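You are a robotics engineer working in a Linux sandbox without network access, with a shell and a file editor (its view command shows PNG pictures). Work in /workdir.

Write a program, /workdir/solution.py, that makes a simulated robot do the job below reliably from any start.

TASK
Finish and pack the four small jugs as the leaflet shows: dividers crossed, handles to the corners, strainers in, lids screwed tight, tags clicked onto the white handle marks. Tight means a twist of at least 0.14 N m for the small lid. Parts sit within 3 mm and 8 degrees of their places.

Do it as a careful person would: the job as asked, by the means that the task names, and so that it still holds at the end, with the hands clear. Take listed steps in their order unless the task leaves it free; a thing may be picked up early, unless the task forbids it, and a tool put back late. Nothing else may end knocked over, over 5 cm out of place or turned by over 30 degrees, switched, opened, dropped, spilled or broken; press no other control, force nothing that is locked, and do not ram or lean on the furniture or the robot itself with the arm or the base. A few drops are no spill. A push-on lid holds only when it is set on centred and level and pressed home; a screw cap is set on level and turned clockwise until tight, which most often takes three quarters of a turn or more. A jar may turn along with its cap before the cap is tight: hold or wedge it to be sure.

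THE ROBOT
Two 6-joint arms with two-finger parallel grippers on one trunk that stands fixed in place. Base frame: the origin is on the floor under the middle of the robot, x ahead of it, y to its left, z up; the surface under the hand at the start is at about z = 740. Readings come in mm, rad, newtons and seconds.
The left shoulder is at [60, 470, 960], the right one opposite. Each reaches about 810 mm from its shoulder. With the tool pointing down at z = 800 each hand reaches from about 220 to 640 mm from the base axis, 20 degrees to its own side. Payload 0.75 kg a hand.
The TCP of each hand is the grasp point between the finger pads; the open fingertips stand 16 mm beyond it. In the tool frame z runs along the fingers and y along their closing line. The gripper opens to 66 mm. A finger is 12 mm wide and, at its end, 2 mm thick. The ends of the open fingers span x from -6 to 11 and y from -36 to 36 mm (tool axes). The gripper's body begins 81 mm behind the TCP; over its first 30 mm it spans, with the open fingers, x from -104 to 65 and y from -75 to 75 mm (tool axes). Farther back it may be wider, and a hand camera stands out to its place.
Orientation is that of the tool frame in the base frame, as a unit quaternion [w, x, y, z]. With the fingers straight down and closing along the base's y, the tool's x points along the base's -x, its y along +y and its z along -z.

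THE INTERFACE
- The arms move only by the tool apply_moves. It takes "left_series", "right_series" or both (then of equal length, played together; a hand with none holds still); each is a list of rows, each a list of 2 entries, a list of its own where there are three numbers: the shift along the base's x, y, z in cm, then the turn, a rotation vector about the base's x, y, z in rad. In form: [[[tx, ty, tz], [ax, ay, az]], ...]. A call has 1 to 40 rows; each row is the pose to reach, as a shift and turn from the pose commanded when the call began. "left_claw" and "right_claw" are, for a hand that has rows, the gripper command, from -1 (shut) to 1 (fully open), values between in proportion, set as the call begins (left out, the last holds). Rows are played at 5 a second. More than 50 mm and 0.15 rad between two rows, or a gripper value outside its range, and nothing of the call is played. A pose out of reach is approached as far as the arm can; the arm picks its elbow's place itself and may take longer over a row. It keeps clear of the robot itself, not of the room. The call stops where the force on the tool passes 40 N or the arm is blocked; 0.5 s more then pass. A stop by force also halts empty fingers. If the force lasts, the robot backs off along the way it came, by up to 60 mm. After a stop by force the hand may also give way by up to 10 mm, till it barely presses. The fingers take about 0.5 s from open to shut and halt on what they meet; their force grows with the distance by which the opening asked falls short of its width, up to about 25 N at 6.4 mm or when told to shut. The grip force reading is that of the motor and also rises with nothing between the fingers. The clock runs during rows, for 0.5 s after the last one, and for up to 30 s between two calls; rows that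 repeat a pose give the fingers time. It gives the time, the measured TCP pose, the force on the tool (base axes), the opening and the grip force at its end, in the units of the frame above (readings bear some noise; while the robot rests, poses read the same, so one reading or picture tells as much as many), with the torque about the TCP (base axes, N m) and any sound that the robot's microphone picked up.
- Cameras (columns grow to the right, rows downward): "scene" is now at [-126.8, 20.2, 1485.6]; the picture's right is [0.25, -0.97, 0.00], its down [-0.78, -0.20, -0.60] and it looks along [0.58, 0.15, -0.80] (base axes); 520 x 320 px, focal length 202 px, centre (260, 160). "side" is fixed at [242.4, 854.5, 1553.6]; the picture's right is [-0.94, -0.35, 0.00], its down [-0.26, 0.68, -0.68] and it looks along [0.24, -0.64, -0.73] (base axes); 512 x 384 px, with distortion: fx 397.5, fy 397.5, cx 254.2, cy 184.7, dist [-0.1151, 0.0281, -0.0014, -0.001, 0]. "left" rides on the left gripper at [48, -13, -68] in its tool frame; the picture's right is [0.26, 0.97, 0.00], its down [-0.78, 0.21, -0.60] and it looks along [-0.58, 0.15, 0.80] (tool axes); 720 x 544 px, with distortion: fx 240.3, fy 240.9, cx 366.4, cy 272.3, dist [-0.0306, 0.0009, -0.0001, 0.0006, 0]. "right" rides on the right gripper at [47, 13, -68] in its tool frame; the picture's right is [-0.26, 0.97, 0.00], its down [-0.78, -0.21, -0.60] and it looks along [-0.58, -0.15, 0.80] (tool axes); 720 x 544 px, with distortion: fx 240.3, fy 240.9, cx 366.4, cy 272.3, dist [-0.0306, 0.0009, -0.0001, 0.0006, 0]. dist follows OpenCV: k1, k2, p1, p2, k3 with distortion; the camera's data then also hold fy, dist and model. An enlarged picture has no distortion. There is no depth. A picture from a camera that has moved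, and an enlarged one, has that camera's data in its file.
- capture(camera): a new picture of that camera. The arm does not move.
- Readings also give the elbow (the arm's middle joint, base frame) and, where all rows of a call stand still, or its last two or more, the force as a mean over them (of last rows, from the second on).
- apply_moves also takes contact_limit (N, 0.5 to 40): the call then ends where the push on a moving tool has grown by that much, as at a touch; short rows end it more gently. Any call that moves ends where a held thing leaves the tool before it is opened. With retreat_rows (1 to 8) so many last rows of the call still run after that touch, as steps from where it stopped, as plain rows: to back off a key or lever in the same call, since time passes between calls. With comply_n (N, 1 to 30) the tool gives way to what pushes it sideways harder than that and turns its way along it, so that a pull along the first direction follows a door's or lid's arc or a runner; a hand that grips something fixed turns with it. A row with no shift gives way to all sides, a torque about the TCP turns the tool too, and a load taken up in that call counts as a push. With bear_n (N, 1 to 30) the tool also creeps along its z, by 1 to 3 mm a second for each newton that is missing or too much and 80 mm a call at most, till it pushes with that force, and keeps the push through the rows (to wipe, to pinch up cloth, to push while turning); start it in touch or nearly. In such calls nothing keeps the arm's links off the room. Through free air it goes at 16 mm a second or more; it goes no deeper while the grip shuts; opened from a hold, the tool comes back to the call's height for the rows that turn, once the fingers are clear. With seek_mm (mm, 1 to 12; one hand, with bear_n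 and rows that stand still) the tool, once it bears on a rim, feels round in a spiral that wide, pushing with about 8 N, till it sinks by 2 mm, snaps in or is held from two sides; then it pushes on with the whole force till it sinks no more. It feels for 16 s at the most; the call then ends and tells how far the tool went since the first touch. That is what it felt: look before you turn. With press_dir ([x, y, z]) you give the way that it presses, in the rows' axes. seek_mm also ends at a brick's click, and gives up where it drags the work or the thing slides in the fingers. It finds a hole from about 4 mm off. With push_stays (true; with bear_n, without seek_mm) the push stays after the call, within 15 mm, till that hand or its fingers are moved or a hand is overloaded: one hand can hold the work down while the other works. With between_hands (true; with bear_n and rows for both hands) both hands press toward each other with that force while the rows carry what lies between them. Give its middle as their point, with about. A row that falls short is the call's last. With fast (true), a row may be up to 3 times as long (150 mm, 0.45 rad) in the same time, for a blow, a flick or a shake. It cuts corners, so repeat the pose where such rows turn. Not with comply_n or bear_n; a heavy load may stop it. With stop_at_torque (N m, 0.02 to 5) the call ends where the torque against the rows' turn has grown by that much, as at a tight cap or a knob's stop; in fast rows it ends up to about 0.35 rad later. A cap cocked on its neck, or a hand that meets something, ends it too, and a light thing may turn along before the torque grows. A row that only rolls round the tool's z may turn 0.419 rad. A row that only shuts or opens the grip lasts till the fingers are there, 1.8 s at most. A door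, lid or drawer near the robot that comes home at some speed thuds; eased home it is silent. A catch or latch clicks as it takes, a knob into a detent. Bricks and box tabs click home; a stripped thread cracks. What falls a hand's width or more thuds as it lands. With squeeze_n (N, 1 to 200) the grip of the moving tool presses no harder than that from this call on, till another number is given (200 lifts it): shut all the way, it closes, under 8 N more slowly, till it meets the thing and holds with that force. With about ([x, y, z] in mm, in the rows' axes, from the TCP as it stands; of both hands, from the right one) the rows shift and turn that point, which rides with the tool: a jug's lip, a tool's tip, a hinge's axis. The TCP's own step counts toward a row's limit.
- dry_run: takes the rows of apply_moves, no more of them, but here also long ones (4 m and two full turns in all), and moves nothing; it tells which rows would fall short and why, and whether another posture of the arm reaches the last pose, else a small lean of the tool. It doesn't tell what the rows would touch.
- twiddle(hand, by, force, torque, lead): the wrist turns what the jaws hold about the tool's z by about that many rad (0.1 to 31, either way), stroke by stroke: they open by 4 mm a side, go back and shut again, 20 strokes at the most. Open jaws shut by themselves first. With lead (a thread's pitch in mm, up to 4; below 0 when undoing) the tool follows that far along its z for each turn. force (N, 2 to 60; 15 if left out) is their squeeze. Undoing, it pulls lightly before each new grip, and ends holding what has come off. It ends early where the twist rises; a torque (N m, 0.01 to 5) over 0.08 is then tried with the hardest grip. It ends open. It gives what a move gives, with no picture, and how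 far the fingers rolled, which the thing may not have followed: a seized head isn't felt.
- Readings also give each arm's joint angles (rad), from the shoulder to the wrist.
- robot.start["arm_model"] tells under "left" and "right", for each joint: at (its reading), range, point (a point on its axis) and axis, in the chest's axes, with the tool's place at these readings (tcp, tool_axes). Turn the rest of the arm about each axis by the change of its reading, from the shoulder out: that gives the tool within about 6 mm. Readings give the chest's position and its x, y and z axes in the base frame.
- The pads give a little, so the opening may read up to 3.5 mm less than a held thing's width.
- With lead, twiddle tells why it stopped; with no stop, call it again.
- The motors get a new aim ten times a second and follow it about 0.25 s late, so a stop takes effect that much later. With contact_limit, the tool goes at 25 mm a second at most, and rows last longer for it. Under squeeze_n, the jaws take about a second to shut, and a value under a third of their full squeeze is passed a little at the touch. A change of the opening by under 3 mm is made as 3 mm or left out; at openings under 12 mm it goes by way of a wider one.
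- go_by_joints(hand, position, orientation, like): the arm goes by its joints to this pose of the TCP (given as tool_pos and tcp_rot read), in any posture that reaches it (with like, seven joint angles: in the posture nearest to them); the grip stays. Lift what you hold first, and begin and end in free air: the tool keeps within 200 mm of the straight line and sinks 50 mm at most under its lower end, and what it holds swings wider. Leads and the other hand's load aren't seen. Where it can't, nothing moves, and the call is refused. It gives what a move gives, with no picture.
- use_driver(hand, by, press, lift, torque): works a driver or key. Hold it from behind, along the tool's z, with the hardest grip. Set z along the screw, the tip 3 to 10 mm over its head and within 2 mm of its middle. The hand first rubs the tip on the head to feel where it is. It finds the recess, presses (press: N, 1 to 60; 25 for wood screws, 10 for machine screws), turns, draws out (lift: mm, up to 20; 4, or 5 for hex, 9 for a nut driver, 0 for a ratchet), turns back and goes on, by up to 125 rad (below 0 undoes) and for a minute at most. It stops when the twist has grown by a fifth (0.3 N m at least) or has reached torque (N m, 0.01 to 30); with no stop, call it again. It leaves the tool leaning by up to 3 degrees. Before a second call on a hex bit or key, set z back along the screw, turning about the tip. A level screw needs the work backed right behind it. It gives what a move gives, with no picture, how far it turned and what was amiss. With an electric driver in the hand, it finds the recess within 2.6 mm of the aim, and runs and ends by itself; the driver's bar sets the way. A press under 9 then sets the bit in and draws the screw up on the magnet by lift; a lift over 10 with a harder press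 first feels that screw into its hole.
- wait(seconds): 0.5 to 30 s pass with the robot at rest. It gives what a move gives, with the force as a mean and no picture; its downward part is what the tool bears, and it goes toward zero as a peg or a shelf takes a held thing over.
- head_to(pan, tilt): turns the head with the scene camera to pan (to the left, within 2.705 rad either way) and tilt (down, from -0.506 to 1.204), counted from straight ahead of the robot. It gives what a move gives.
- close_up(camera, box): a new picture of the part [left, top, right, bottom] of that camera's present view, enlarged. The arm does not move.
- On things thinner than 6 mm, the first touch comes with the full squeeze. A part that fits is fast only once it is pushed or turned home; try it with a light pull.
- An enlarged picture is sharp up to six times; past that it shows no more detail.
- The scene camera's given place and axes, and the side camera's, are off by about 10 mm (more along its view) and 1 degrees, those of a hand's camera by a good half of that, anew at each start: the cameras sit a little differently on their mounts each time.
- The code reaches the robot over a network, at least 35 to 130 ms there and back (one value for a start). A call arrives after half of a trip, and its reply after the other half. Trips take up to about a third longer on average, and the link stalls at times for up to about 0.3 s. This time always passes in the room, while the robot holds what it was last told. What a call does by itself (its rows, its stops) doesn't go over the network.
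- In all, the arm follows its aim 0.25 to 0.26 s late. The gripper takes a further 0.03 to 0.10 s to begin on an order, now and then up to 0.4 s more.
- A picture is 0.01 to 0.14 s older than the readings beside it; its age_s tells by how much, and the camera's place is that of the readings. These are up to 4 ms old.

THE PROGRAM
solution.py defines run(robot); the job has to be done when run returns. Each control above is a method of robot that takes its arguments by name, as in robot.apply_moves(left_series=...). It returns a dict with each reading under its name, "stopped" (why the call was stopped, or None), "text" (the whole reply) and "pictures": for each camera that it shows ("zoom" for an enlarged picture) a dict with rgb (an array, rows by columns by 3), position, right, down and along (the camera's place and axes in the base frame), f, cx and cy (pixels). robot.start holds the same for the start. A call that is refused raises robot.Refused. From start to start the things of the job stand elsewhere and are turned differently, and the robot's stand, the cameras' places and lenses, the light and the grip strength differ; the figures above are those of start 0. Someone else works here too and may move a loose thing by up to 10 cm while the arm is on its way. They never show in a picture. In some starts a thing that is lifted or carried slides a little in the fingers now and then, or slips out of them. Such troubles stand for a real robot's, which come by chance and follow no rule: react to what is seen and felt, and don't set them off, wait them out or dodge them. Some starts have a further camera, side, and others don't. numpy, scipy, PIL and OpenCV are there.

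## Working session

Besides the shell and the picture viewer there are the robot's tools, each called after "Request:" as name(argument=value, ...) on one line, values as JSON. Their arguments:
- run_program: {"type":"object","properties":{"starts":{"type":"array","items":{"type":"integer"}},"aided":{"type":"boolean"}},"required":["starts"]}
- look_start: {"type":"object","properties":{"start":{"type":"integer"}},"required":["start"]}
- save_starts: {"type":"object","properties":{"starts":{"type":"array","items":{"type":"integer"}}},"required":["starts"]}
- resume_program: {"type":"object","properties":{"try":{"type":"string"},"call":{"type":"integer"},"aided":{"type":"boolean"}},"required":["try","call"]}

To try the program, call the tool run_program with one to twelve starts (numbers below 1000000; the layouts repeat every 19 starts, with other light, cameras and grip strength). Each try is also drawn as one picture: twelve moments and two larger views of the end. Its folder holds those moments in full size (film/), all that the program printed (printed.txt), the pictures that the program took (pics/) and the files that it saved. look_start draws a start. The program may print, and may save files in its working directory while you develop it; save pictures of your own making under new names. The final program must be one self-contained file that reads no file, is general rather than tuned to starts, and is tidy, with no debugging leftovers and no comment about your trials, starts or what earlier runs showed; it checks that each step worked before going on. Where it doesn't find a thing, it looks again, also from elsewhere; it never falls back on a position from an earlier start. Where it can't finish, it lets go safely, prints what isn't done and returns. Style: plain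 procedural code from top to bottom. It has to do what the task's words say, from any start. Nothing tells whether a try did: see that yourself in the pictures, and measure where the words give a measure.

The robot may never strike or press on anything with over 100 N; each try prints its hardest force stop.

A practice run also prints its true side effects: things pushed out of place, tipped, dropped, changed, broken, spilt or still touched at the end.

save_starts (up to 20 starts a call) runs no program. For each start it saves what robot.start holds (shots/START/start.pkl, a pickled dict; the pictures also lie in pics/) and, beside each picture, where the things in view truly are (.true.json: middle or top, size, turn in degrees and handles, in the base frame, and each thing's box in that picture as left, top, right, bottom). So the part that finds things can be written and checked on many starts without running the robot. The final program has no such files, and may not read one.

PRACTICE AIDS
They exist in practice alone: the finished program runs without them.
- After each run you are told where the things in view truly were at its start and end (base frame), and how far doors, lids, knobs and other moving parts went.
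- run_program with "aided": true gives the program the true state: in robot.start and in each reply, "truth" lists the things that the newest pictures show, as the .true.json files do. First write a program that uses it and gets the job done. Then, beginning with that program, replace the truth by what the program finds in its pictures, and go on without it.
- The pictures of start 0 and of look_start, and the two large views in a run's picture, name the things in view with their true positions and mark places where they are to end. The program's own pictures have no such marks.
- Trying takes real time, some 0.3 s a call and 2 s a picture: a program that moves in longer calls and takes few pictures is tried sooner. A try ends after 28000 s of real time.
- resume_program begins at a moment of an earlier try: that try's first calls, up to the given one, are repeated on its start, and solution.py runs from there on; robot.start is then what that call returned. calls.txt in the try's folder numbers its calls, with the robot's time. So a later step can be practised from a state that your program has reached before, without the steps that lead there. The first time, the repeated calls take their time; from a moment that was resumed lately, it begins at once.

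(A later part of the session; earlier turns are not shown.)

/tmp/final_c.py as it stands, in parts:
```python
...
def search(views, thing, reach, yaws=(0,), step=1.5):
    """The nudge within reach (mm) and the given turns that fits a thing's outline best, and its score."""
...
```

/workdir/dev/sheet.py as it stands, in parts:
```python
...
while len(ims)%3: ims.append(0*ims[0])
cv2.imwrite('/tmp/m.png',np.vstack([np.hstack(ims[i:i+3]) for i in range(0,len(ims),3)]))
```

Request:
run_program(starts=[81,82,83,84,85,86,87,88])

```text
start 81: the program ran to its end; ended at 1808 s after 1190 calls; force stops 0; side effects: none; picture: runs/078_start81/film.png
truly, at the start (base frame, mm): 
truly, at the end (base frame, mm): display carton middle [455.0, 216.0, 790.0], turned -91.0 degrees; card divider middle [455.0, 216.0, 789.0], turned -90.0 degrees; card divider middle [455.0, 217.0, 789.0], turned 0.0 degrees; small jug middle [388.0, 285.0, 830.0], turned -46.0 degrees; tea strainer middle [508.0, 162.0, 876.0], turned 110.0 degrees; small jug middle [524.0, 282.0, 830.0], turned -136.0 degrees; tea strainer middle [509.0, 269.0, 876.0], turned -150.0 degrees; small jug middle [385.0, 149.0, 830.0], turned 45.0 degrees; tea strainer middle [400.0, 164.0, 876.0], turned 44.0 degrees; small jug middle [522.0, 147.0, 830.0], turned 134.0 degrees; tea strainer middle [401.0, 271.0, 876.0], turned 35.0 degrees; small lid middle [515.0, 273.0, 920.0], turned -137.0 degrees; clip tag middle [547.0, 304.0, 889.0], turned -136.0 degrees; small lid middle [513.0, 156.0, 920.0], turned 134.0 degrees; clip tag middle [363.0, 126.0, 889.0], turned 44.0 degrees; small lid middle [395.0, 158.0, 920.0], turned 45.0 degrees

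start 82: the program ran to its end; ended at 1811 s after 1237 calls; force stops 0; side effects: none; picture: runs/078_start82/film.png
truly, at the start (base frame, mm): display carton middle [460.0, 210.0, 790.0], turned -90.0 degrees; card divider middle [519.0, -78.0, 785.0], turned -93.0 degrees; card divider middle [608.0, -102.0, 785.0], turned -86.0 degrees; small jug middle [354.0, 442.0, 826.0], turned -7.0 degrees; tea strainer middle [403.0, 16.0, 767.0], turned -90.0 degrees; small jug middle [352.0, 592.0, 826.0], turned 36.0 degrees; tea strainer middle [397.0, -57.0, 767.0], turned -90.0 degrees; small jug middle [548.0, 436.0, 826.0], turned 29.0 degrees; tea strainer middle [406.0, -129.0, 767.0], turned -66.0 degrees; small jug middle [599.0, 605.0, 826.0], turned 5.0 degrees; tea strainer middle [401.0, -216.0, 767.0], turned -104.0 degrees; small lid middle [311.0, 36.0, 756.0], turned 38.0 degrees; clip tag middle [460.0, -14.0, 780.0], turned -90.0 degrees; small lid middle [311.0, -52.0, 756.0], turned 32.0 degrees; clip tag middle [460.0, -68.0, 780.0], turned -90.0 degrees; small lid middle [312.0, -141.0, 756.0], turned 43.0 degrees
truly, at the end (base frame, mm): display carton middle [454.0, 218.0, 790.0], turned -90.0 degrees; card divider middle [454.0, 219.0, 789.0], turned -90.0 degrees; card divider middle [454.0, 219.0, 789.0], turned 0.0 degrees; small jug middle [386.0, 149.0, 830.0], turned 45.0 degrees; tea strainer middle [509.0, 162.0, 876.0], turned -137.0 degrees; small jug middle [523.0, 285.0, 830.0], turned -135.0 degrees; tea strainer middle [508.0, 271.0, 876.0], turned -135.0 degrees; small jug middle [523.0, 148.0, 830.0], turned 135.0 degrees; tea strainer middle [398.0, 164.0, 876.0], turned 38.0 degrees; small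 jug middle [386.0, 285.0, 830.0], turned -45.0 degrees; small lid middle [513.0, 276.0, 920.0], turned -135.0 degrees; clip tag middle [363.0, 127.0, 889.0], turned 44.0 degrees; small lid middle [513.0, 157.0, 920.0], turned 135.0 degrees; clip tag middle [364.0, 307.0, 889.0], turned -45.0 degrees; small lid middle [395.0, 158.0, 920.0], turned 45.0 degrees; clip tag middle [545.0, 307.0, 889.0], turned -137.0 degrees

start 83: the program ran to its end; ended at 1752 s after 1143 calls; force stops 0; side effects: none; picture: runs/078_start83/film.png
truly, at the start (base frame, mm): display carton middle [441.0, 216.0, 790.0], turned -92.0 degrees; card divider middle [533.0, -112.0, 785.0], turned -89.0 degrees; card divider middle [645.0, -121.0, 785.0], turned -91.0 degrees; small jug middle [386.0, 448.0, 826.0], turned 0.0 degrees; tea strainer middle [400.0, 5.0, 767.0], turned -100.0 degrees; small jug middle [361.0, 591.0, 826.0], turned 3.0 degrees; tea strainer middle [397.0, -57.0, 767.0], turned -90.0 degrees; small jug middle [561.0, 418.0, 826.0], turned 5.0 degrees; tea strainer middle [401.0, -146.0, 767.0], turned -81.0 degrees; small jug middle [523.0, 577.0, 826.0], turned 9.0 degrees; tea strainer middle [405.0, -227.0, 767.0], turned -77.0 degrees; small lid middle [311.0, 36.0, 756.0], turned 38.0 degrees; clip tag middle [460.0, -14.0, 780.0], turned -90.0 degrees; small lid middle [311.0, -52.0, 756.0], turned 32.0 degrees; clip tag middle [460.0, -68.0, 780.0], turned -90.0 degrees; small lid middle [312.0, -141.0, 756.0], turned 43.0 degrees
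truly, at the end (base frame, mm): display carton middle [436.0, 223.0, 790.0], turned -92.0 degrees; card divider middle [435.0, 222.0, 789.0], turned -92.0 degrees; card divider middle [435.0, 223.0, 789.0], turned -2.0 degrees; small jug middle [508.0, 289.0, 830.0], turned -137.0 degrees; tea strainer middle [489.0, 167.0, 876.0], turned -28.0 degrees; small jug middle [367.0, 156.0, 830.0], turned 43.0 degrees; tea strainer middle [494.0, 275.0, 876.0], turned -137.0 degrees; small jug middle [372.0, 293.0, 830.0], turned -49.0 degrees; tea strainer middle [381.0, 169.0, 876.0], turned 86.0 degrees; small jug middle [502.0, 152.0, 830.0], turned 133.0 degrees; tea strainer middle [384.0, 278.0, 876.0], turned -95.0 degrees; small lid middle [498.0, 280.0, 920.0], turned -137.0 degrees; clip tag middle [343.0, 135.0, 889.0], turned 43.0 degrees; small lid middle [493.0, 162.0, 920.0], turned 133.0 degrees; clip tag middle [531.0, 310.0, 889.0], turned -136.0 degrees; small lid middle [376.0, 165.0, 920.0], turned 43.0 degrees

start 84: the program ran to its end; ended at 1831 s after 1231 calls; force stops 0; side effects: none; picture: runs/078_start84/film.png
truly, at the start (base frame, mm): display carton middle [460.0, 210.0, 790.0], turned -90.0 degrees; card divider middle [523.0, -109.0, 785.0], turned -89.0 degrees; card divider middle [600.0, -90.0, 785.0], turned -90.0 degrees; small jug middle [354.0, 425.0, 826.0], turned 0.0 degrees; tea strainer middle [398.0, 13.0, 767.0], turned -86.0 degrees; small jug middle [353.0, 601.0, 826.0], turned 32.0 degrees; tea strainer middle [399.0, -70.0, 767.0], turned -83.0 degrees; small jug middle [557.0, 422.0, 826.0], turned 12.0 degrees; tea strainer middle [397.0, -134.0, 767.0], turned -90.0 degrees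; small jug middle [611.0, 566.0, 826.0], turned -22.0 degrees; tea strainer middle [407.0, -213.0, 767.0], turned -82.0 degrees; small lid middle [311.0, 36.0, 756.0], turned 38.0 degrees; clip tag middle [460.0, -14.0, 780.0], turned -90.0 degrees; small lid middle [311.0, -52.0, 756.0], turned 32.0 degrees; clip tag middle [460.0, -68.0, 780.0], turned -90.0 degrees; small lid middle [312.0, -141.0, 756.0], turned 43.0 degrees
truly, at the end (base frame, mm): display carton middle [452.0, 219.0, 790.0], turned -90.0 degrees; card divider middle [453.0, 220.0, 789.0], turned -90.0 degrees; card divider middle [454.0, 220.0, 789.0], turned 0.0 degrees; small jug middle [384.0, 151.0, 830.0], turned 45.0 degrees; tea strainer middle [506.0, 167.0, 876.0], turned -130.0 degrees; small jug middle [519.0, 152.0, 830.0], turned 135.0 degrees; tea strainer middle [506.0, 274.0, 876.0], turned -127.0 degrees; small jug middle [521.0, 287.0, 830.0], turned -135.0 degrees; tea strainer middle [398.0, 166.0, 876.0], turned 49.0 degrees; small jug middle [384.0, 289.0, 830.0], turned -47.0 degrees; tea strainer middle [398.0, 275.0, 876.0], turned -67.0 degrees; small lid middle [512.0, 278.0, 920.0], turned -136.0 degrees; clip tag middle [543.0, 309.0, 889.0], turned -137.0 degrees; small lid middle [510.0, 161.0, 920.0], turned 135.0 degrees; clip tag middle [362.0, 313.0, 889.0], turned -49.0 degrees; small lid middle [393.0, 160.0, 920.0], turned 45.0 degrees
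Trouble: a lid is not screwed home

start 85: the program ran to its end; ended at 1741 s after 1207 calls; force stops 0; side effects: none; picture: runs/078_start85/film.png
truly, at the start (base frame, mm): display carton middle [459.0, 212.0, 790.0], turned -91.0 degrees; card divider middle [522.0, -109.0, 785.0], turned -88.0 degrees; card divider middle [633.0, -56.0, 785.0], turned -85.0 degrees; small jug middle [349.0, 410.0, 826.0], turned 2.0 degrees; tea strainer middle [398.0, 6.0, 767.0], turned -82.0 degrees; small jug middle [366.0, 543.0, 826.0], turned -18.0 degrees; tea strainer middle [404.0, -70.0, 767.0], turned -84.0 degrees; small jug middle [583.0, 444.0, 826.0], turned 5.0 degrees; tea strainer middle [403.0, -144.0, 767.0], turned -90.0 degrees; small jug middle [620.0, 605.0, 826.0], turned 7.0 degrees; tea strainer middle [410.0, -261.0, 767.0], turned -51.0 degrees; small lid middle [311.0, 36.0, 756.0], turned 38.0 degrees; clip tag middle [460.0, -14.0, 780.0], turned -90.0 degrees; small lid middle [311.0, -52.0, 756.0], turned 32.0 degrees; clip tag middle [460.0, -68.0, 780.0], turned -90.0 degrees; small lid middle [312.0, -141.0, 756.0], turned 43.0 degrees
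truly, at the end (base frame, mm): display carton middle [446.0, 228.0, 790.0], turned -92.0 degrees; card divider middle [446.0, 228.0, 789.0], turned -93.0 degrees; card divider middle [447.0, 229.0, 789.0], turned -2.0 degrees; small jug middle [516.0, 294.0, 830.0], turned -137.0 degrees; tea strainer middle [500.0, 174.0, 876.0], turned -39.0 degrees; small jug middle [513.0, 157.0, 830.0], turned 133.0 degrees; tea strainer middle [500.0, 280.0, 876.0], turned 50.0 degrees; small jug middle [376.0, 161.0, 830.0], turned 43.0 degrees; tea strainer middle [391.0, 175.0, 876.0], turned 21.0 degrees; small jug middle [381.0, 298.0, 830.0], turned -48.0 degrees; tea strainer middle [394.0, 284.0, 876.0], turned 51.0 degrees; small lid middle [507.0, 285.0, 920.0], turned -136.0 degrees; clip tag middle [360.0, 322.0, 889.0], turned -47.0 degrees; small lid middle [504.0, 167.0, 920.0], turned 134.0 degrees; clip tag middle [353.0, 139.0, 889.0], turned 42.0 degrees; small lid middle [386.0, 170.0, 920.0], turned 44.0 degrees

start 86: the program ran to its end; ended at 1824 s after 1247 calls; force stops 0; side effects: none; picture: runs/078_start86/film.png
truly, at the start (base frame, mm): 
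truly, at the end (base frame, mm): display carton middle [455.0, 230.0, 790.0], turned -85.0 degrees; card divider middle [456.0, 231.0, 789.0], turned -86.0 degrees; card divider middle [456.0, 230.0, 789.0], turned 5.0 degrees; small jug middle [393.0, 155.0, 830.0], turned 50.0 degrees; tea strainer middle [514.0, 183.0, 876.0], turned -33.0 degrees; small jug middle [518.0, 302.0, 830.0], turned -132.0 degrees; tea strainer middle [505.0, 287.0, 876.0], turned -167.0 degrees; small jug middle [529.0, 169.0, 830.0], turned 140.0 degrees; tea strainer middle [407.0, 171.0, 876.0], turned -122.0 degrees; small jug middle [382.0, 293.0, 830.0], turned -42.0 degrees; tea strainer middle [398.0, 279.0, 876.0], turned -79.0 degrees; small lid middle [510.0, 293.0, 920.0], turned -132.0 degrees; clip tag middle [372.0, 130.0, 889.0], turned 50.0 degrees; small lid middle [519.0, 178.0, 920.0], turned 140.0 degrees; clip tag middle [359.0, 314.0, 889.0], turned -41.0 degrees; small lid middle [401.0, 165.0, 920.0], turned 52.0 degrees

start 87: the program ran to its end; ended at 1637 s after 1138 calls; force stops 0; side effects: none; picture: runs/078_start87/film.png
truly, at the start (base frame, mm): 
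truly, at the end (base frame, mm): display carton middle [441.0, 254.0, 790.0], turned -90.0 degrees; card divider middle [442.0, 254.0, 789.0], turned -90.0 degrees; card divider middle [442.0, 254.0, 789.0], turned 0.0 degrees; small jug middle [373.0, 322.0, 830.0], turned -46.0 degrees; tea strainer middle [494.0, 200.0, 876.0], turned 163.0 degrees; small jug middle [509.0, 322.0, 830.0], turned -135.0 degrees; tea strainer middle [494.0, 308.0, 876.0], turned -137.0 degrees; small jug middle [373.0, 186.0, 830.0], turned 45.0 degrees; tea strainer middle [388.0, 201.0, 876.0], turned -6.0 degrees; small jug middle [509.0, 186.0, 830.0], turned 135.0 degrees; tea strainer middle [386.0, 308.0, 876.0], turned -22.0 degrees; small lid middle [500.0, 196.0, 920.0], turned 134.0 degrees; clip tag middle [351.0, 164.0, 889.0], turned 44.0 degrees; small lid middle [500.0, 313.0, 920.0], turned -134.0 degrees; clip tag middle [351.0, 345.0, 889.0], turned -48.0 degrees; small lid middle [383.0, 195.0, 920.0], turned 46.0 degrees

start 88: the program ran to its end; ended at 1671 s after 1124 calls; force stops 0; side effects: none; picture: runs/078_start88/film.png
truly, at the start (base frame, mm): 
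truly, at the end (base frame, mm): display carton middle [461.0, 236.0, 790.0], turned -88.0 degrees; card divider middle [461.0, 236.0, 789.0], turned -88.0 degrees; card divider middle [460.0, 237.0, 789.0], turned 2.0 degrees; small jug middle [527.0, 308.0, 830.0], turned -134.0 degrees; tea strainer middle [517.0, 185.0, 876.0], turned -136.0 degrees; small jug middle [531.0, 171.0, 830.0], turned 137.0 degrees; tea strainer middle [513.0, 293.0, 876.0], turned -162.0 degrees; small jug middle [397.0, 165.0, 830.0], turned 47.0 degrees; tea strainer middle [411.0, 181.0, 876.0], turned -133.0 degrees; small jug middle [390.0, 301.0, 830.0], turned -43.0 degrees; tea strainer middle [404.0, 287.0, 876.0], turned -110.0 degrees; small lid middle [521.0, 180.0, 920.0], turned 137.0 degrees; clip tag middle [375.0, 142.0, 889.0], turned 47.0 degrees; small lid middle [518.0, 298.0, 920.0], turned -133.0 degrees; clip tag middle [549.0, 331.0, 889.0], turned -133.0 degrees; small lid middle [406.0, 175.0, 920.0], turned 48.0 degrees
```

```bash
cd /workdir; ls runs/078_start84/film | tr '\n' ' '; cat > dev/ends.py <<'EOF'
import sys,cv2,numpy as np,glob
ims=[]
for r in sys.argv[1:]:
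    f=sorted(glob.glob(f'/workdir/runs/{r}/pics/*.png'))
    im=cv2.imread(f'/workdir/runs/{r}/film.png'); h=im.shape[0]
    a=im[603:h,0:640]; a=cv2.resize(a,(480,300),interpolation=cv2.INTER_AREA)
    cv2.putText(a,r,(4,292),0,0.6,(255,255,255),2); ims.append(a)
while len(ims)%3: ims.append(0*ims[0])
cv2.imwrite('/tmp/m.png',np.vstack([np.hstack(ims[i:i+3]) for i in range(0,len(ims),3)]))
EOF
python - <<'EOF'
import cv2,glob
for f in sorted(glob.glob('/workdir/runs/078_start84/film/*'))[-4:]: print(f,cv2.imread(f).shape)
EOF
```

```text
00_0s.png 01_51s.png 02_120s.png 03_190s.png 04_291s.png 05_450s.png 06_626s.png 07_860s.png 08_1060s.png 09_1304s.png 10_1521s.png 11_1831s.png /workdir/runs/078_start84/film/08_1060s.png (400, 640, 3)
/workdir/runs/078_start84/film/09_1304s.png (400, 640, 3)
/workdir/runs/078_start84/film/10_1521s.png (400, 640, 3)
/workdir/runs/078_start84/film/11_1831s.png (400, 640, 3)
```

View /workdir/runs/078_start84/film.png

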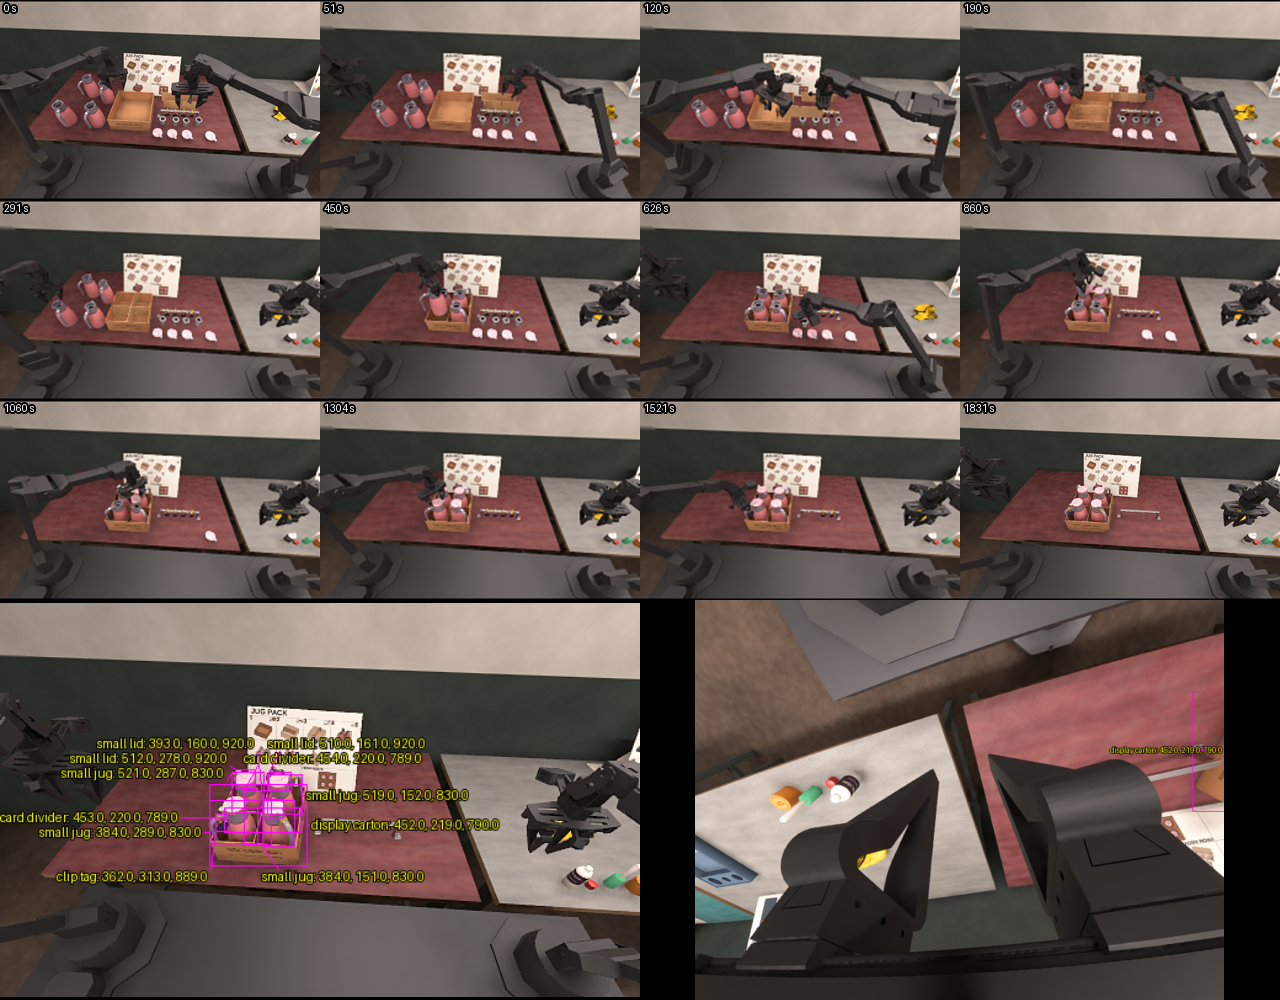

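```bash
cd /workdir; cat > dev/ends.py <<'EOF'
import sys,cv2,numpy as np,glob,re
rows=[]
for r in sys.argv[1:]:
    f=sorted(glob.glob(f'/workdir/runs/{r}/pics/*.png'),key=lambda s:int(re.search(r'/(\d+)_',s[s.index('pics'):]).group(1)))
    ims=[cv2.resize(cv2.imread(x),(320,242),interpolation=cv2.INTER_AREA) for x in f[-7::2]]
    cv2.putText(ims[0],r,(4,236),0,0.6,(255,255,255),2); rows.append(np.hstack(ims))
cv2.imwrite('/tmp/m.png',np.vstack(rows))
EOF
ls runs/078_start84/pics | tail -6; ls runs/078_start84/pics | wc -l; python dev/ends.py 078_start8{1,2,3,4}; cp /tmp/m.png /tmp/m1.png;  python dev/ends.py 078_start8{5,6,7,8}
```

```text
970_zoom.json
970_zoom.png
976_zoom.json
976_zoom.png
977_zoom.json
977_zoom.png
524
```

View /tmp/m1.png

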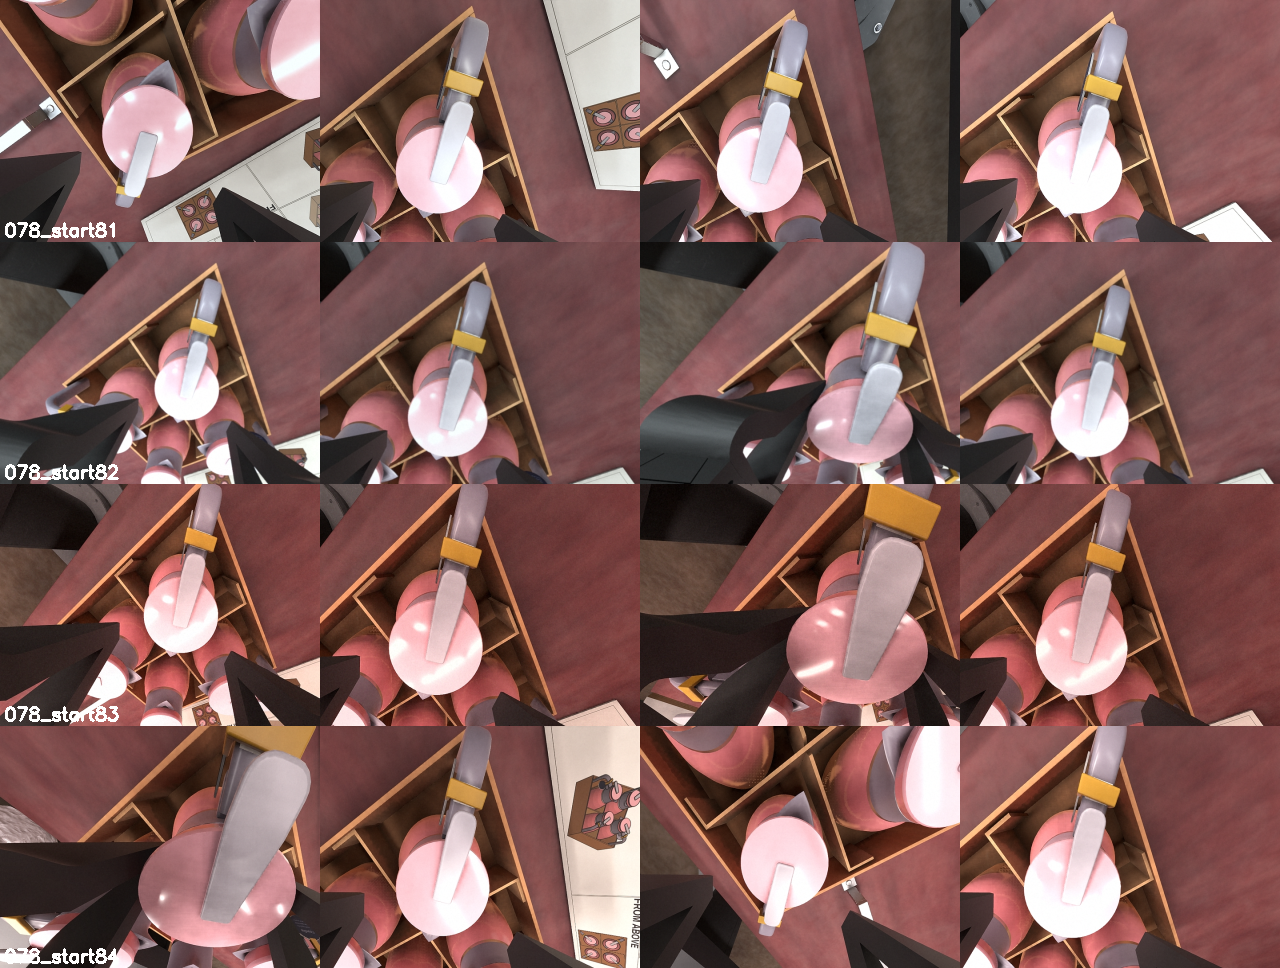

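View /tmp/m.png

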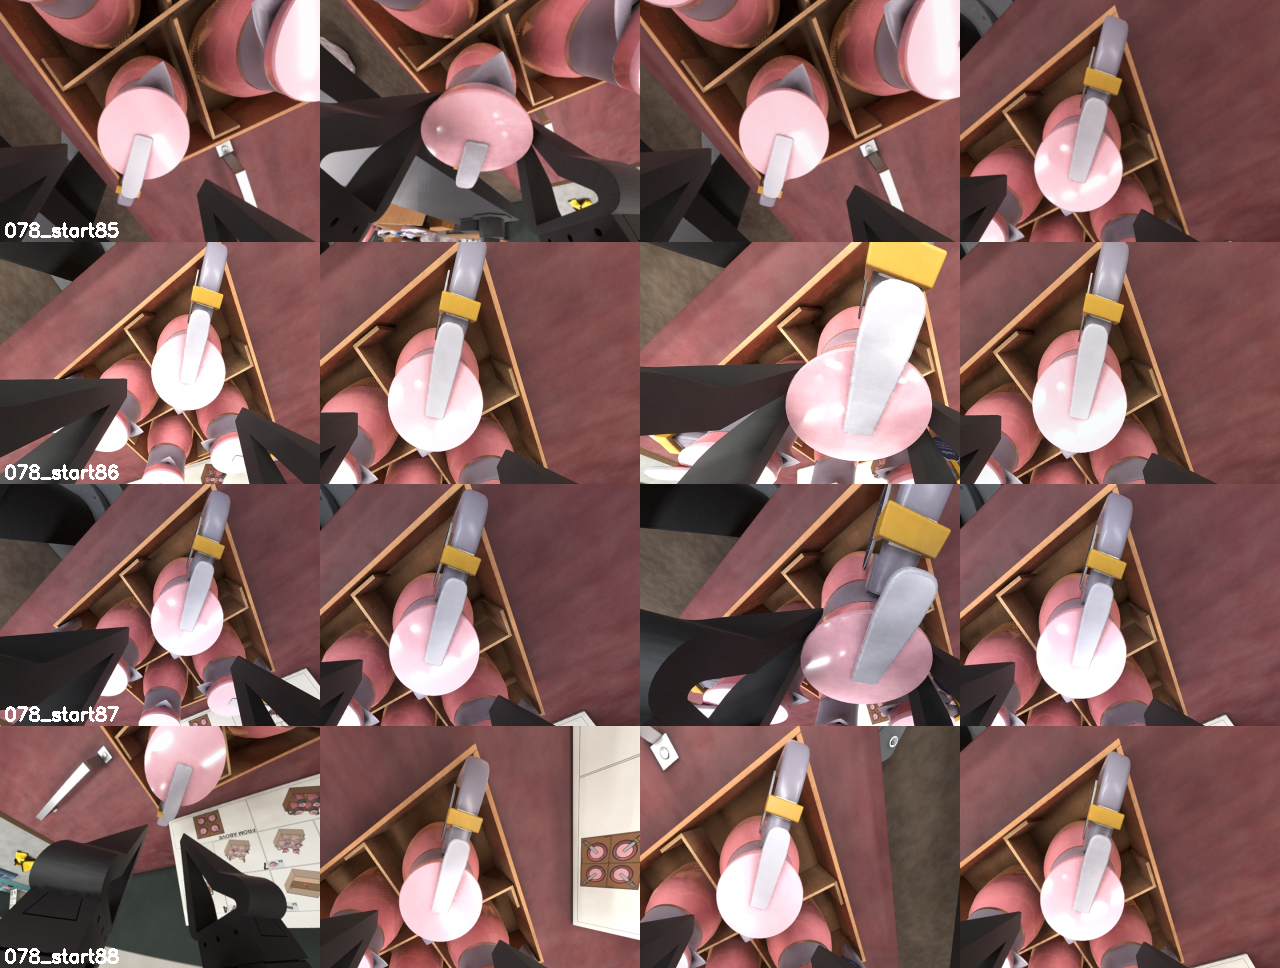

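Request:
run_program(starts=[89,90,91,92,93,94,95,96])

```text
start 89: the program ran to its end; ended at 1702 s after 1254 calls; force stops 0; side effects: none; picture: runs/079_start89/film.png
truly, at the start (base frame, mm): 
truly, at the end (base frame, mm): display carton middle [450.0, 218.0, 790.0], turned -90.0 degrees; card divider middle [450.0, 219.0, 789.0], turned -91.0 degrees; card divider middle [450.0, 218.0, 789.0], turned -1.0 degrees; small jug middle [383.0, 287.0, 830.0], turned -45.0 degrees; tea strainer middle [503.0, 164.0, 876.0], turned -127.0 degrees; small jug middle [517.0, 150.0, 830.0], turned 135.0 degrees; tea strainer middle [503.0, 272.0, 876.0], turned -132.0 degrees; small jug middle [519.0, 286.0, 830.0], turned -136.0 degrees; tea strainer middle [399.0, 166.0, 876.0], turned -80.0 degrees; small jug middle [383.0, 151.0, 830.0], turned 45.0 degrees; tea strainer middle [397.0, 272.0, 876.0], turned -1.0 degrees; small lid middle [509.0, 277.0, 920.0], turned -134.0 degrees; clip tag middle [541.0, 308.0, 889.0], turned -137.0 degrees; small lid middle [508.0, 159.0, 920.0], turned 135.0 degrees; clip tag middle [361.0, 309.0, 889.0], turned -46.0 degrees; small lid middle [393.0, 160.0, 920.0], turned 45.0 degrees

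start 90: the program ran to its end; ended at 1800 s after 1255 calls; force stops 0; side effects: none; picture: runs/079_start90/film.png
truly, at the start (base frame, mm): display carton middle [490.0, 212.0, 790.0], turned -90.0 degrees; card divider middle [525.0, -102.0, 785.0], turned -88.0 degrees; card divider middle [611.0, -70.0, 785.0], turned -86.0 degrees; small jug middle [339.0, 415.0, 826.0], turned -10.0 degrees; tea strainer middle [409.0, 23.0, 767.0], turned -84.0 degrees; small jug middle [359.0, 550.0, 826.0], turned -7.0 degrees; tea strainer middle [402.0, -53.0, 767.0], turned -87.0 degrees; small jug middle [526.0, 414.0, 826.0], turned 10.0 degrees; tea strainer middle [396.0, -124.0, 767.0], turned -86.0 degrees; small jug middle [519.0, 598.0, 826.0], turned 6.0 degrees; tea strainer middle [411.0, -211.0, 767.0], turned -94.0 degrees; small lid middle [311.0, 36.0, 756.0], turned 38.0 degrees; clip tag middle [460.0, -14.0, 780.0], turned -90.0 degrees; small lid middle [311.0, -52.0, 756.0], turned 32.0 degrees; clip tag middle [460.0, -68.0, 780.0], turned -90.0 degrees; small lid middle [312.0, -141.0, 756.0], turned 43.0 degrees
truly, at the end (base frame, mm): display carton middle [453.0, 231.0, 790.0], turned -90.0 degrees; card divider middle [450.0, 231.0, 789.0], turned -87.0 degrees; card divider middle [451.0, 230.0, 789.0], turned 0.0 degrees; small jug middle [385.0, 300.0, 830.0], turned -46.0 degrees; tea strainer middle [508.0, 178.0, 876.0], turned -41.0 degrees; small jug middle [521.0, 163.0, 830.0], turned 134.0 degrees; tea strainer middle [505.0, 283.0, 876.0], turned 46.0 degrees; small jug middle [385.0, 164.0, 830.0], turned 46.0 degrees; tea strainer middle [400.0, 178.0, 876.0], turned 41.0 degrees; small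 jug middle [519.0, 298.0, 830.0], turned -135.0 degrees; tea strainer middle [399.0, 284.0, 876.0], turned 8.0 degrees; small lid middle [512.0, 173.0, 920.0], turned 135.0 degrees; clip tag middle [363.0, 323.0, 889.0], turned -46.0 degrees; small lid middle [510.0, 288.0, 920.0], turned -135.0 degrees; clip tag middle [363.0, 141.0, 889.0], turned 44.0 degrees; small lid middle [394.0, 173.0, 920.0], turned 46.0 degrees

start 91: the program ran to its end; ended at 1630 s after 1137 calls; force stops 0; side effects: none; picture: runs/079_start91/film.png
truly, at the start (base frame, mm): display carton middle [460.0, 210.0, 790.0], turned -90.0 degrees; card divider middle [520.0, -98.0, 785.0], turned -91.0 degrees; card divider middle [597.0, -102.0, 785.0], turned -89.0 degrees; small jug middle [351.0, 426.0, 826.0], turned -8.0 degrees; tea strainer middle [404.0, 22.0, 767.0], turned -98.0 degrees; small jug middle [367.0, 608.0, 826.0], turned 15.0 degrees; tea strainer middle [403.0, -64.0, 767.0], turned -95.0 degrees; small jug middle [618.0, 423.0, 826.0], turned -18.0 degrees; tea strainer middle [397.0, -134.0, 767.0], turned -90.0 degrees; small jug middle [571.0, 616.0, 826.0], turned -32.0 degrees; tea strainer middle [405.0, -207.0, 767.0], turned -100.0 degrees; small lid middle [311.0, 36.0, 756.0], turned 38.0 degrees; clip tag middle [460.0, -14.0, 780.0], turned -90.0 degrees; small lid middle [311.0, -52.0, 756.0], turned 32.0 degrees; clip tag middle [460.0, -68.0, 780.0], turned -90.0 degrees; small lid middle [312.0, -141.0, 756.0], turned 43.0 degrees
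truly, at the end (base frame, mm): display carton middle [456.0, 215.0, 790.0], turned -90.0 degrees; card divider middle [455.0, 216.0, 789.0], turned -90.0 degrees; card divider middle [456.0, 217.0, 789.0], turned 0.0 degrees; small jug middle [389.0, 148.0, 830.0], turned 46.0 degrees; tea strainer middle [509.0, 162.0, 876.0], turned -23.0 degrees; small jug middle [523.0, 284.0, 830.0], turned -135.0 degrees; tea strainer middle [509.0, 270.0, 876.0], turned 40.0 degrees; small jug middle [387.0, 284.0, 830.0], turned -46.0 degrees; tea strainer middle [404.0, 163.0, 876.0], turned 43.0 degrees; small jug middle [524.0, 148.0, 830.0], turned 135.0 degrees; tea strainer middle [403.0, 269.0, 876.0], turned -92.0 degrees; small lid middle [514.0, 275.0, 920.0], turned -136.0 degrees; clip tag middle [366.0, 125.0, 889.0], turned 45.0 degrees; small lid middle [515.0, 157.0, 920.0], turned 135.0 degrees; clip tag middle [365.0, 306.0, 889.0], turned -45.0 degrees; small lid middle [398.0, 157.0, 920.0], turned 46.0 degrees
Trouble: the right arm was stopped: stopped in row 5 (right hand): the held thing left the tool; the commanded pose is now the measured one

start 92: the program ran to its end; ended at 1647 s after 1133 calls; force stops 0; side effects: none; picture: runs/079_start92/film.png
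truly, at the start (base frame, mm): display carton middle [469.0, 224.0, 790.0], turned -91.0 degrees; card divider middle [517.0, -77.0, 785.0], turned -90.0 degrees; card divider middle [603.0, -102.0, 785.0], turned -88.0 degrees; small jug middle [355.0, 426.0, 826.0], turned 5.0 degrees; tea strainer middle [398.0, 53.0, 767.0], turned -91.0 degrees; small jug middle [376.0, 607.0, 826.0], turned -5.0 degrees; tea strainer middle [402.0, -36.0, 767.0], turned -73.0 degrees; small jug middle [521.0, 454.0, 826.0], turned -8.0 degrees; tea strainer middle [410.0, -101.0, 767.0], turned -100.0 degrees; small jug middle [604.0, 610.0, 826.0], turned 6.0 degrees; tea strainer middle [400.0, -229.0, 767.0], turned -82.0 degrees; small lid middle [311.0, 36.0, 756.0], turned 38.0 degrees; clip tag middle [460.0, -14.0, 780.0], turned -90.0 degrees; small lid middle [311.0, -52.0, 756.0], turned 32.0 degrees; clip tag middle [460.0, -68.0, 780.0], turned -90.0 degrees; small lid middle [312.0, -141.0, 756.0], turned 43.0 degrees
truly, at the end (base frame, mm): display carton middle [457.0, 247.0, 790.0], turned -91.0 degrees; card divider middle [457.0, 247.0, 789.0], turned -92.0 degrees; card divider middle [457.0, 246.0, 789.0], turned -1.0 degrees; small jug middle [387.0, 181.0, 830.0], turned 43.0 degrees; tea strainer middle [509.0, 190.0, 876.0], turned 75.0 degrees; small jug middle [524.0, 176.0, 830.0], turned 134.0 degrees; tea strainer middle [511.0, 301.0, 876.0], turned -152.0 degrees; small jug middle [526.0, 314.0, 830.0], turned -137.0 degrees; tea strainer middle [401.0, 195.0, 876.0], turned -178.0 degrees; small jug middle [390.0, 316.0, 830.0], turned -46.0 degrees; tea strainer middle [405.0, 302.0, 876.0], turned -97.0 degrees; small lid middle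 [514.0, 185.0, 920.0], turned 134.0 degrees; clip tag middle [363.0, 160.0, 889.0], turned 43.0 degrees; small lid middle [517.0, 305.0, 920.0], turned -137.0 degrees; clip tag middle [368.0, 339.0, 889.0], turned -47.0 degrees; small lid middle [396.0, 190.0, 920.0], turned 43.0 degrees

start 93: the program ran to its end; ended at 1822 s after 1186 calls; force stops 0; side effects: none; picture: runs/079_start93/film.png
truly, at the start (base frame, mm): display carton middle [460.0, 210.0, 790.0], turned -90.0 degrees; card divider middle [519.0, -108.0, 785.0], turned -89.0 degrees; card divider middle [604.0, -70.0, 785.0], turned -87.0 degrees; small jug middle [349.0, 405.0, 826.0], turned -5.0 degrees; tea strainer middle [406.0, 13.0, 767.0], turned -91.0 degrees; small jug middle [371.0, 551.0, 826.0], turned 21.0 degrees; tea strainer middle [403.0, -50.0, 767.0], turned -93.0 degrees; small jug middle [561.0, 447.0, 826.0], turned -10.0 degrees; tea strainer middle [407.0, -135.0, 767.0], turned -95.0 degrees; small jug middle [561.0, 614.0, 826.0], turned 21.0 degrees; tea strainer middle [403.0, -234.0, 767.0], turned -70.0 degrees; small lid middle [311.0, 36.0, 756.0], turned 38.0 degrees; clip tag middle [460.0, -14.0, 780.0], turned -90.0 degrees; small lid middle [311.0, -52.0, 756.0], turned 32.0 degrees; clip tag middle [460.0, -68.0, 780.0], turned -90.0 degrees; small lid middle [312.0, -141.0, 756.0], turned 43.0 degrees
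truly, at the end (base frame, mm): display carton middle [455.0, 217.0, 790.0], turned -90.0 degrees; card divider middle [454.0, 218.0, 789.0], turned -90.0 degrees; card divider middle [455.0, 217.0, 789.0], turned 0.0 degrees; small jug middle [387.0, 285.0, 830.0], turned -48.0 degrees; tea strainer middle [509.0, 163.0, 876.0], turned 161.0 degrees; small jug middle [524.0, 147.0, 830.0], turned 135.0 degrees; tea strainer middle [507.0, 272.0, 876.0], turned -169.0 degrees; small jug middle [522.0, 285.0, 830.0], turned -135.0 degrees; tea strainer middle [401.0, 165.0, 876.0], turned -170.0 degrees; small jug middle [386.0, 149.0, 830.0], turned 45.0 degrees; tea strainer middle [399.0, 269.0, 876.0], turned -59.0 degrees; small lid middle [513.0, 276.0, 920.0], turned -134.0 degrees; clip tag middle [545.0, 308.0, 889.0], turned -135.0 degrees; small lid middle [514.0, 157.0, 920.0], turned 136.0 degrees; clip tag middle [366.0, 308.0, 889.0], turned -48.0 degrees; small lid middle [395.0, 159.0, 920.0], turned 45.0 degrees

start 94: the program ran to its end; ended at 1686 s after 1148 calls; force stops 0; side effects: none; picture: runs/079_start94/film.png
truly, at the start (base frame, mm): display carton middle [500.0, 217.0, 790.0], turned -90.0 degrees; card divider middle [529.0, -49.0, 785.0], turned -88.0 degrees; card divider middle [600.0, -90.0, 785.0], turned -90.0 degrees; small jug middle [342.0, 422.0, 826.0], turned -10.0 degrees; tea strainer middle [334.0, 133.0, 767.0], turned -91.0 degrees; small jug middle [370.0, 574.0, 826.0], turned 1.0 degrees; tea strainer middle [410.0, -40.0, 767.0], turned -94.0 degrees; small jug middle [604.0, 430.0, 826.0], turned -11.0 degrees; tea strainer middle [407.0, -146.0, 767.0], turned -85.0 degrees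; small jug middle [658.0, 567.0, 826.0], turned -10.0 degrees; tea strainer middle [408.0, -240.0, 767.0], turned -88.0 degrees; small lid middle [311.0, 36.0, 756.0], turned 38.0 degrees; clip tag middle [460.0, -14.0, 780.0], turned -90.0 degrees; small lid middle [311.0, -52.0, 756.0], turned 32.0 degrees; clip tag middle [460.0, -68.0, 780.0], turned -90.0 degrees; small lid middle [312.0, -141.0, 756.0], turned 43.0 degrees
truly, at the end (base frame, mm): display carton middle [492.0, 245.0, 790.0], turned -90.0 degrees; card divider middle [492.0, 244.0, 789.0], turned -91.0 degrees; card divider middle [493.0, 245.0, 789.0], turned 0.0 degrees; small jug middle [559.0, 312.0, 830.0], turned -136.0 degrees; tea strainer middle [543.0, 297.0, 876.0], turned -167.0 degrees; small jug middle [561.0, 176.0, 830.0], turned 135.0 degrees; tea strainer middle [547.0, 191.0, 876.0], turned -62.0 degrees; small jug middle [424.0, 178.0, 830.0], turned 45.0 degrees; tea strainer middle [439.0, 191.0, 876.0], turned -69.0 degrees; small jug middle [425.0, 314.0, 830.0], turned -46.0 degrees; tea strainer middle [441.0, 299.0, 876.0], turned 133.0 degrees; small lid middle [552.0, 185.0, 920.0], turned 135.0 degrees; clip tag middle [403.0, 337.0, 889.0], turned -47.0 degrees; small lid middle [549.0, 303.0, 920.0], turned -135.0 degrees; clip tag middle [402.0, 155.0, 889.0], turned 44.0 degrees; small lid middle [433.0, 187.0, 920.0], turned 46.0 degrees

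start 95: the program ran to its end; ended at 1784 s after 1272 calls; force stops 0; side effects: none; picture: runs/079_start95/film.png
truly, at the start (base frame, mm): display carton middle [489.0, 194.0, 790.0], turned -90.0 degrees; card divider middle [535.0, -90.0, 785.0], turned -90.0 degrees; card divider middle [618.0, -72.0, 785.0], turned -99.0 degrees; small jug middle [383.0, 412.0, 826.0], turned -2.0 degrees; tea strainer middle [404.0, 26.0, 767.0], turned -86.0 degrees; small jug middle [354.0, 533.0, 826.0], turned -5.0 degrees; tea strainer middle [407.0, -57.0, 767.0], turned -103.0 degrees; small jug middle [566.0, 418.0, 826.0], turned 19.0 degrees; tea strainer middle [411.0, -131.0, 767.0], turned -92.0 degrees; small jug middle [632.0, 583.0, 826.0], turned -9.0 degrees; tea strainer middle [515.0, -258.0, 767.0], turned -88.0 degrees; small lid middle [311.0, 36.0, 756.0], turned 38.0 degrees; clip tag middle [460.0, -14.0, 780.0], turned -90.0 degrees; small lid middle [311.0, -52.0, 756.0], turned 32.0 degrees; clip tag middle [460.0, -68.0, 780.0], turned -90.0 degrees; small lid middle [312.0, -141.0, 756.0], turned 43.0 degrees
truly, at the end (base frame, mm): display carton middle [458.0, 220.0, 790.0], turned -91.0 degrees; card divider middle [457.0, 220.0, 789.0], turned -91.0 degrees; card divider middle [458.0, 220.0, 789.0], turned -1.0 degrees; small jug middle [390.0, 152.0, 830.0], turned 45.0 degrees; tea strainer middle [511.0, 165.0, 876.0], turned -12.0 degrees; small jug middle [526.0, 287.0, 830.0], turned -136.0 degrees; tea strainer middle [510.0, 274.0, 876.0], turned -151.0 degrees; small jug middle [525.0, 150.0, 830.0], turned 134.0 degrees; tea strainer middle [404.0, 168.0, 876.0], turned -167.0 degrees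; small jug middle [392.0, 289.0, 830.0], turned -50.0 degrees; tea strainer middle [407.0, 273.0, 876.0], turned -125.0 degrees; small lid middle [517.0, 278.0, 920.0], turned -136.0 degrees; clip tag middle [371.0, 313.0, 889.0], turned -50.0 degrees; small lid middle [516.0, 159.0, 920.0], turned 134.0 degrees; clip tag middle [368.0, 130.0, 889.0], turned 44.0 degrees; small lid middle [399.0, 162.0, 920.0], turned 46.0 degrees

start 96: the program ran to its end; ended at 1703 s after 1130 calls; force stops 0; side effects: none; picture: runs/079_start96/film.png
truly, at the start (base frame, mm): display carton middle [470.0, 215.0, 790.0], turned -89.0 degrees; card divider middle [519.0, -61.0, 785.0], turned -88.0 degrees; card divider middle [606.0, -98.0, 785.0], turned -85.0 degrees; small jug middle [378.0, 427.0, 826.0], turned 9.0 degrees; tea strainer middle [402.0, 40.0, 767.0], turned -102.0 degrees; small jug middle [356.0, 587.0, 826.0], turned 2.0 degrees; tea strainer middle [404.0, -43.0, 767.0], turned -83.0 degrees; small jug middle [560.0, 432.0, 826.0], turned -8.0 degrees; tea strainer middle [400.0, -129.0, 767.0], turned -85.0 degrees; small jug middle [536.0, 600.0, 826.0], turned -38.0 degrees; tea strainer middle [407.0, -199.0, 767.0], turned -100.0 degrees; small lid middle [311.0, 36.0, 756.0], turned 38.0 degrees; clip tag middle [460.0, -14.0, 780.0], turned -90.0 degrees; small lid middle [311.0, -52.0, 756.0], turned 32.0 degrees; clip tag middle [460.0, -68.0, 780.0], turned -90.0 degrees; small lid middle [312.0, -141.0, 756.0], turned 43.0 degrees
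truly, at the end (base frame, mm): display carton middle [455.0, 233.0, 790.0], turned -89.0 degrees; card divider middle [455.0, 234.0, 789.0], turned -89.0 degrees; card divider middle [455.0, 235.0, 789.0], turned 1.0 degrees; small jug middle [386.0, 300.0, 830.0], turned -45.0 degrees; small jug middle [522.0, 303.0, 830.0], turned -135.0 degrees; tea strainer middle [507.0, 288.0, 876.0], turned -159.0 degrees; small jug middle [388.0, 164.0, 830.0], turned 46.0 degrees; tea strainer middle [401.0, 178.0, 876.0], turned 50.0 degrees; small jug middle [525.0, 165.0, 830.0], turned 136.0 degrees; tea strainer middle [400.0, 285.0, 876.0], turned 2.0 degrees; small lid middle [513.0, 293.0, 920.0], turned -135.0 degrees; clip tag middle [366.0, 142.0, 889.0], turned 45.0 degrees; small lid middle [515.0, 174.0, 920.0], turned 136.0 degrees; clip tag middle [364.0, 323.0, 889.0], turned -45.0 degrees; small lid middle [397.0, 174.0, 920.0], turned 46.0 degrees; clip tag middle [545.0, 325.0, 889.0], turned -135.0 degrees
```

```bash
cd /workdir; python - <<'EOF'
import cv2,glob,numpy as np
ims=[]
for r in ['078_start8%d'%k for k in (1,2,3,5,6,7,8)]+['079_start%d'%k for k in range(89,97)]:
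    a=cv2.imread(sorted(glob.glob(f'/workdir/runs/{r}/film/*'))[-1]); a=a[60:310,130:530]; a=cv2.resize(a,(320,200),interpolation=cv2.INTER_AREA); cv2.putText(a,r,(4,194),0,0.5,(255,255,255),1); ims.append(a)
ims.append(0*a)
cv2.imwrite('/tmp/m1.png',np.vstack([np.hstack(ims[i:i+4]) for i in range(0,16,4)]))
EOF
grep -n -i "left the tool" runs/079_start91/calls.txt | cut -c1-200; head -3 runs/079_start91/calls.txt | cut -c1-200; python dev/ends.py 079_start{89,90,91,92}
```

```text
1 3.6 s apply_moves
2 7.0 s apply_moves
3 11.0 s apply_moves
```

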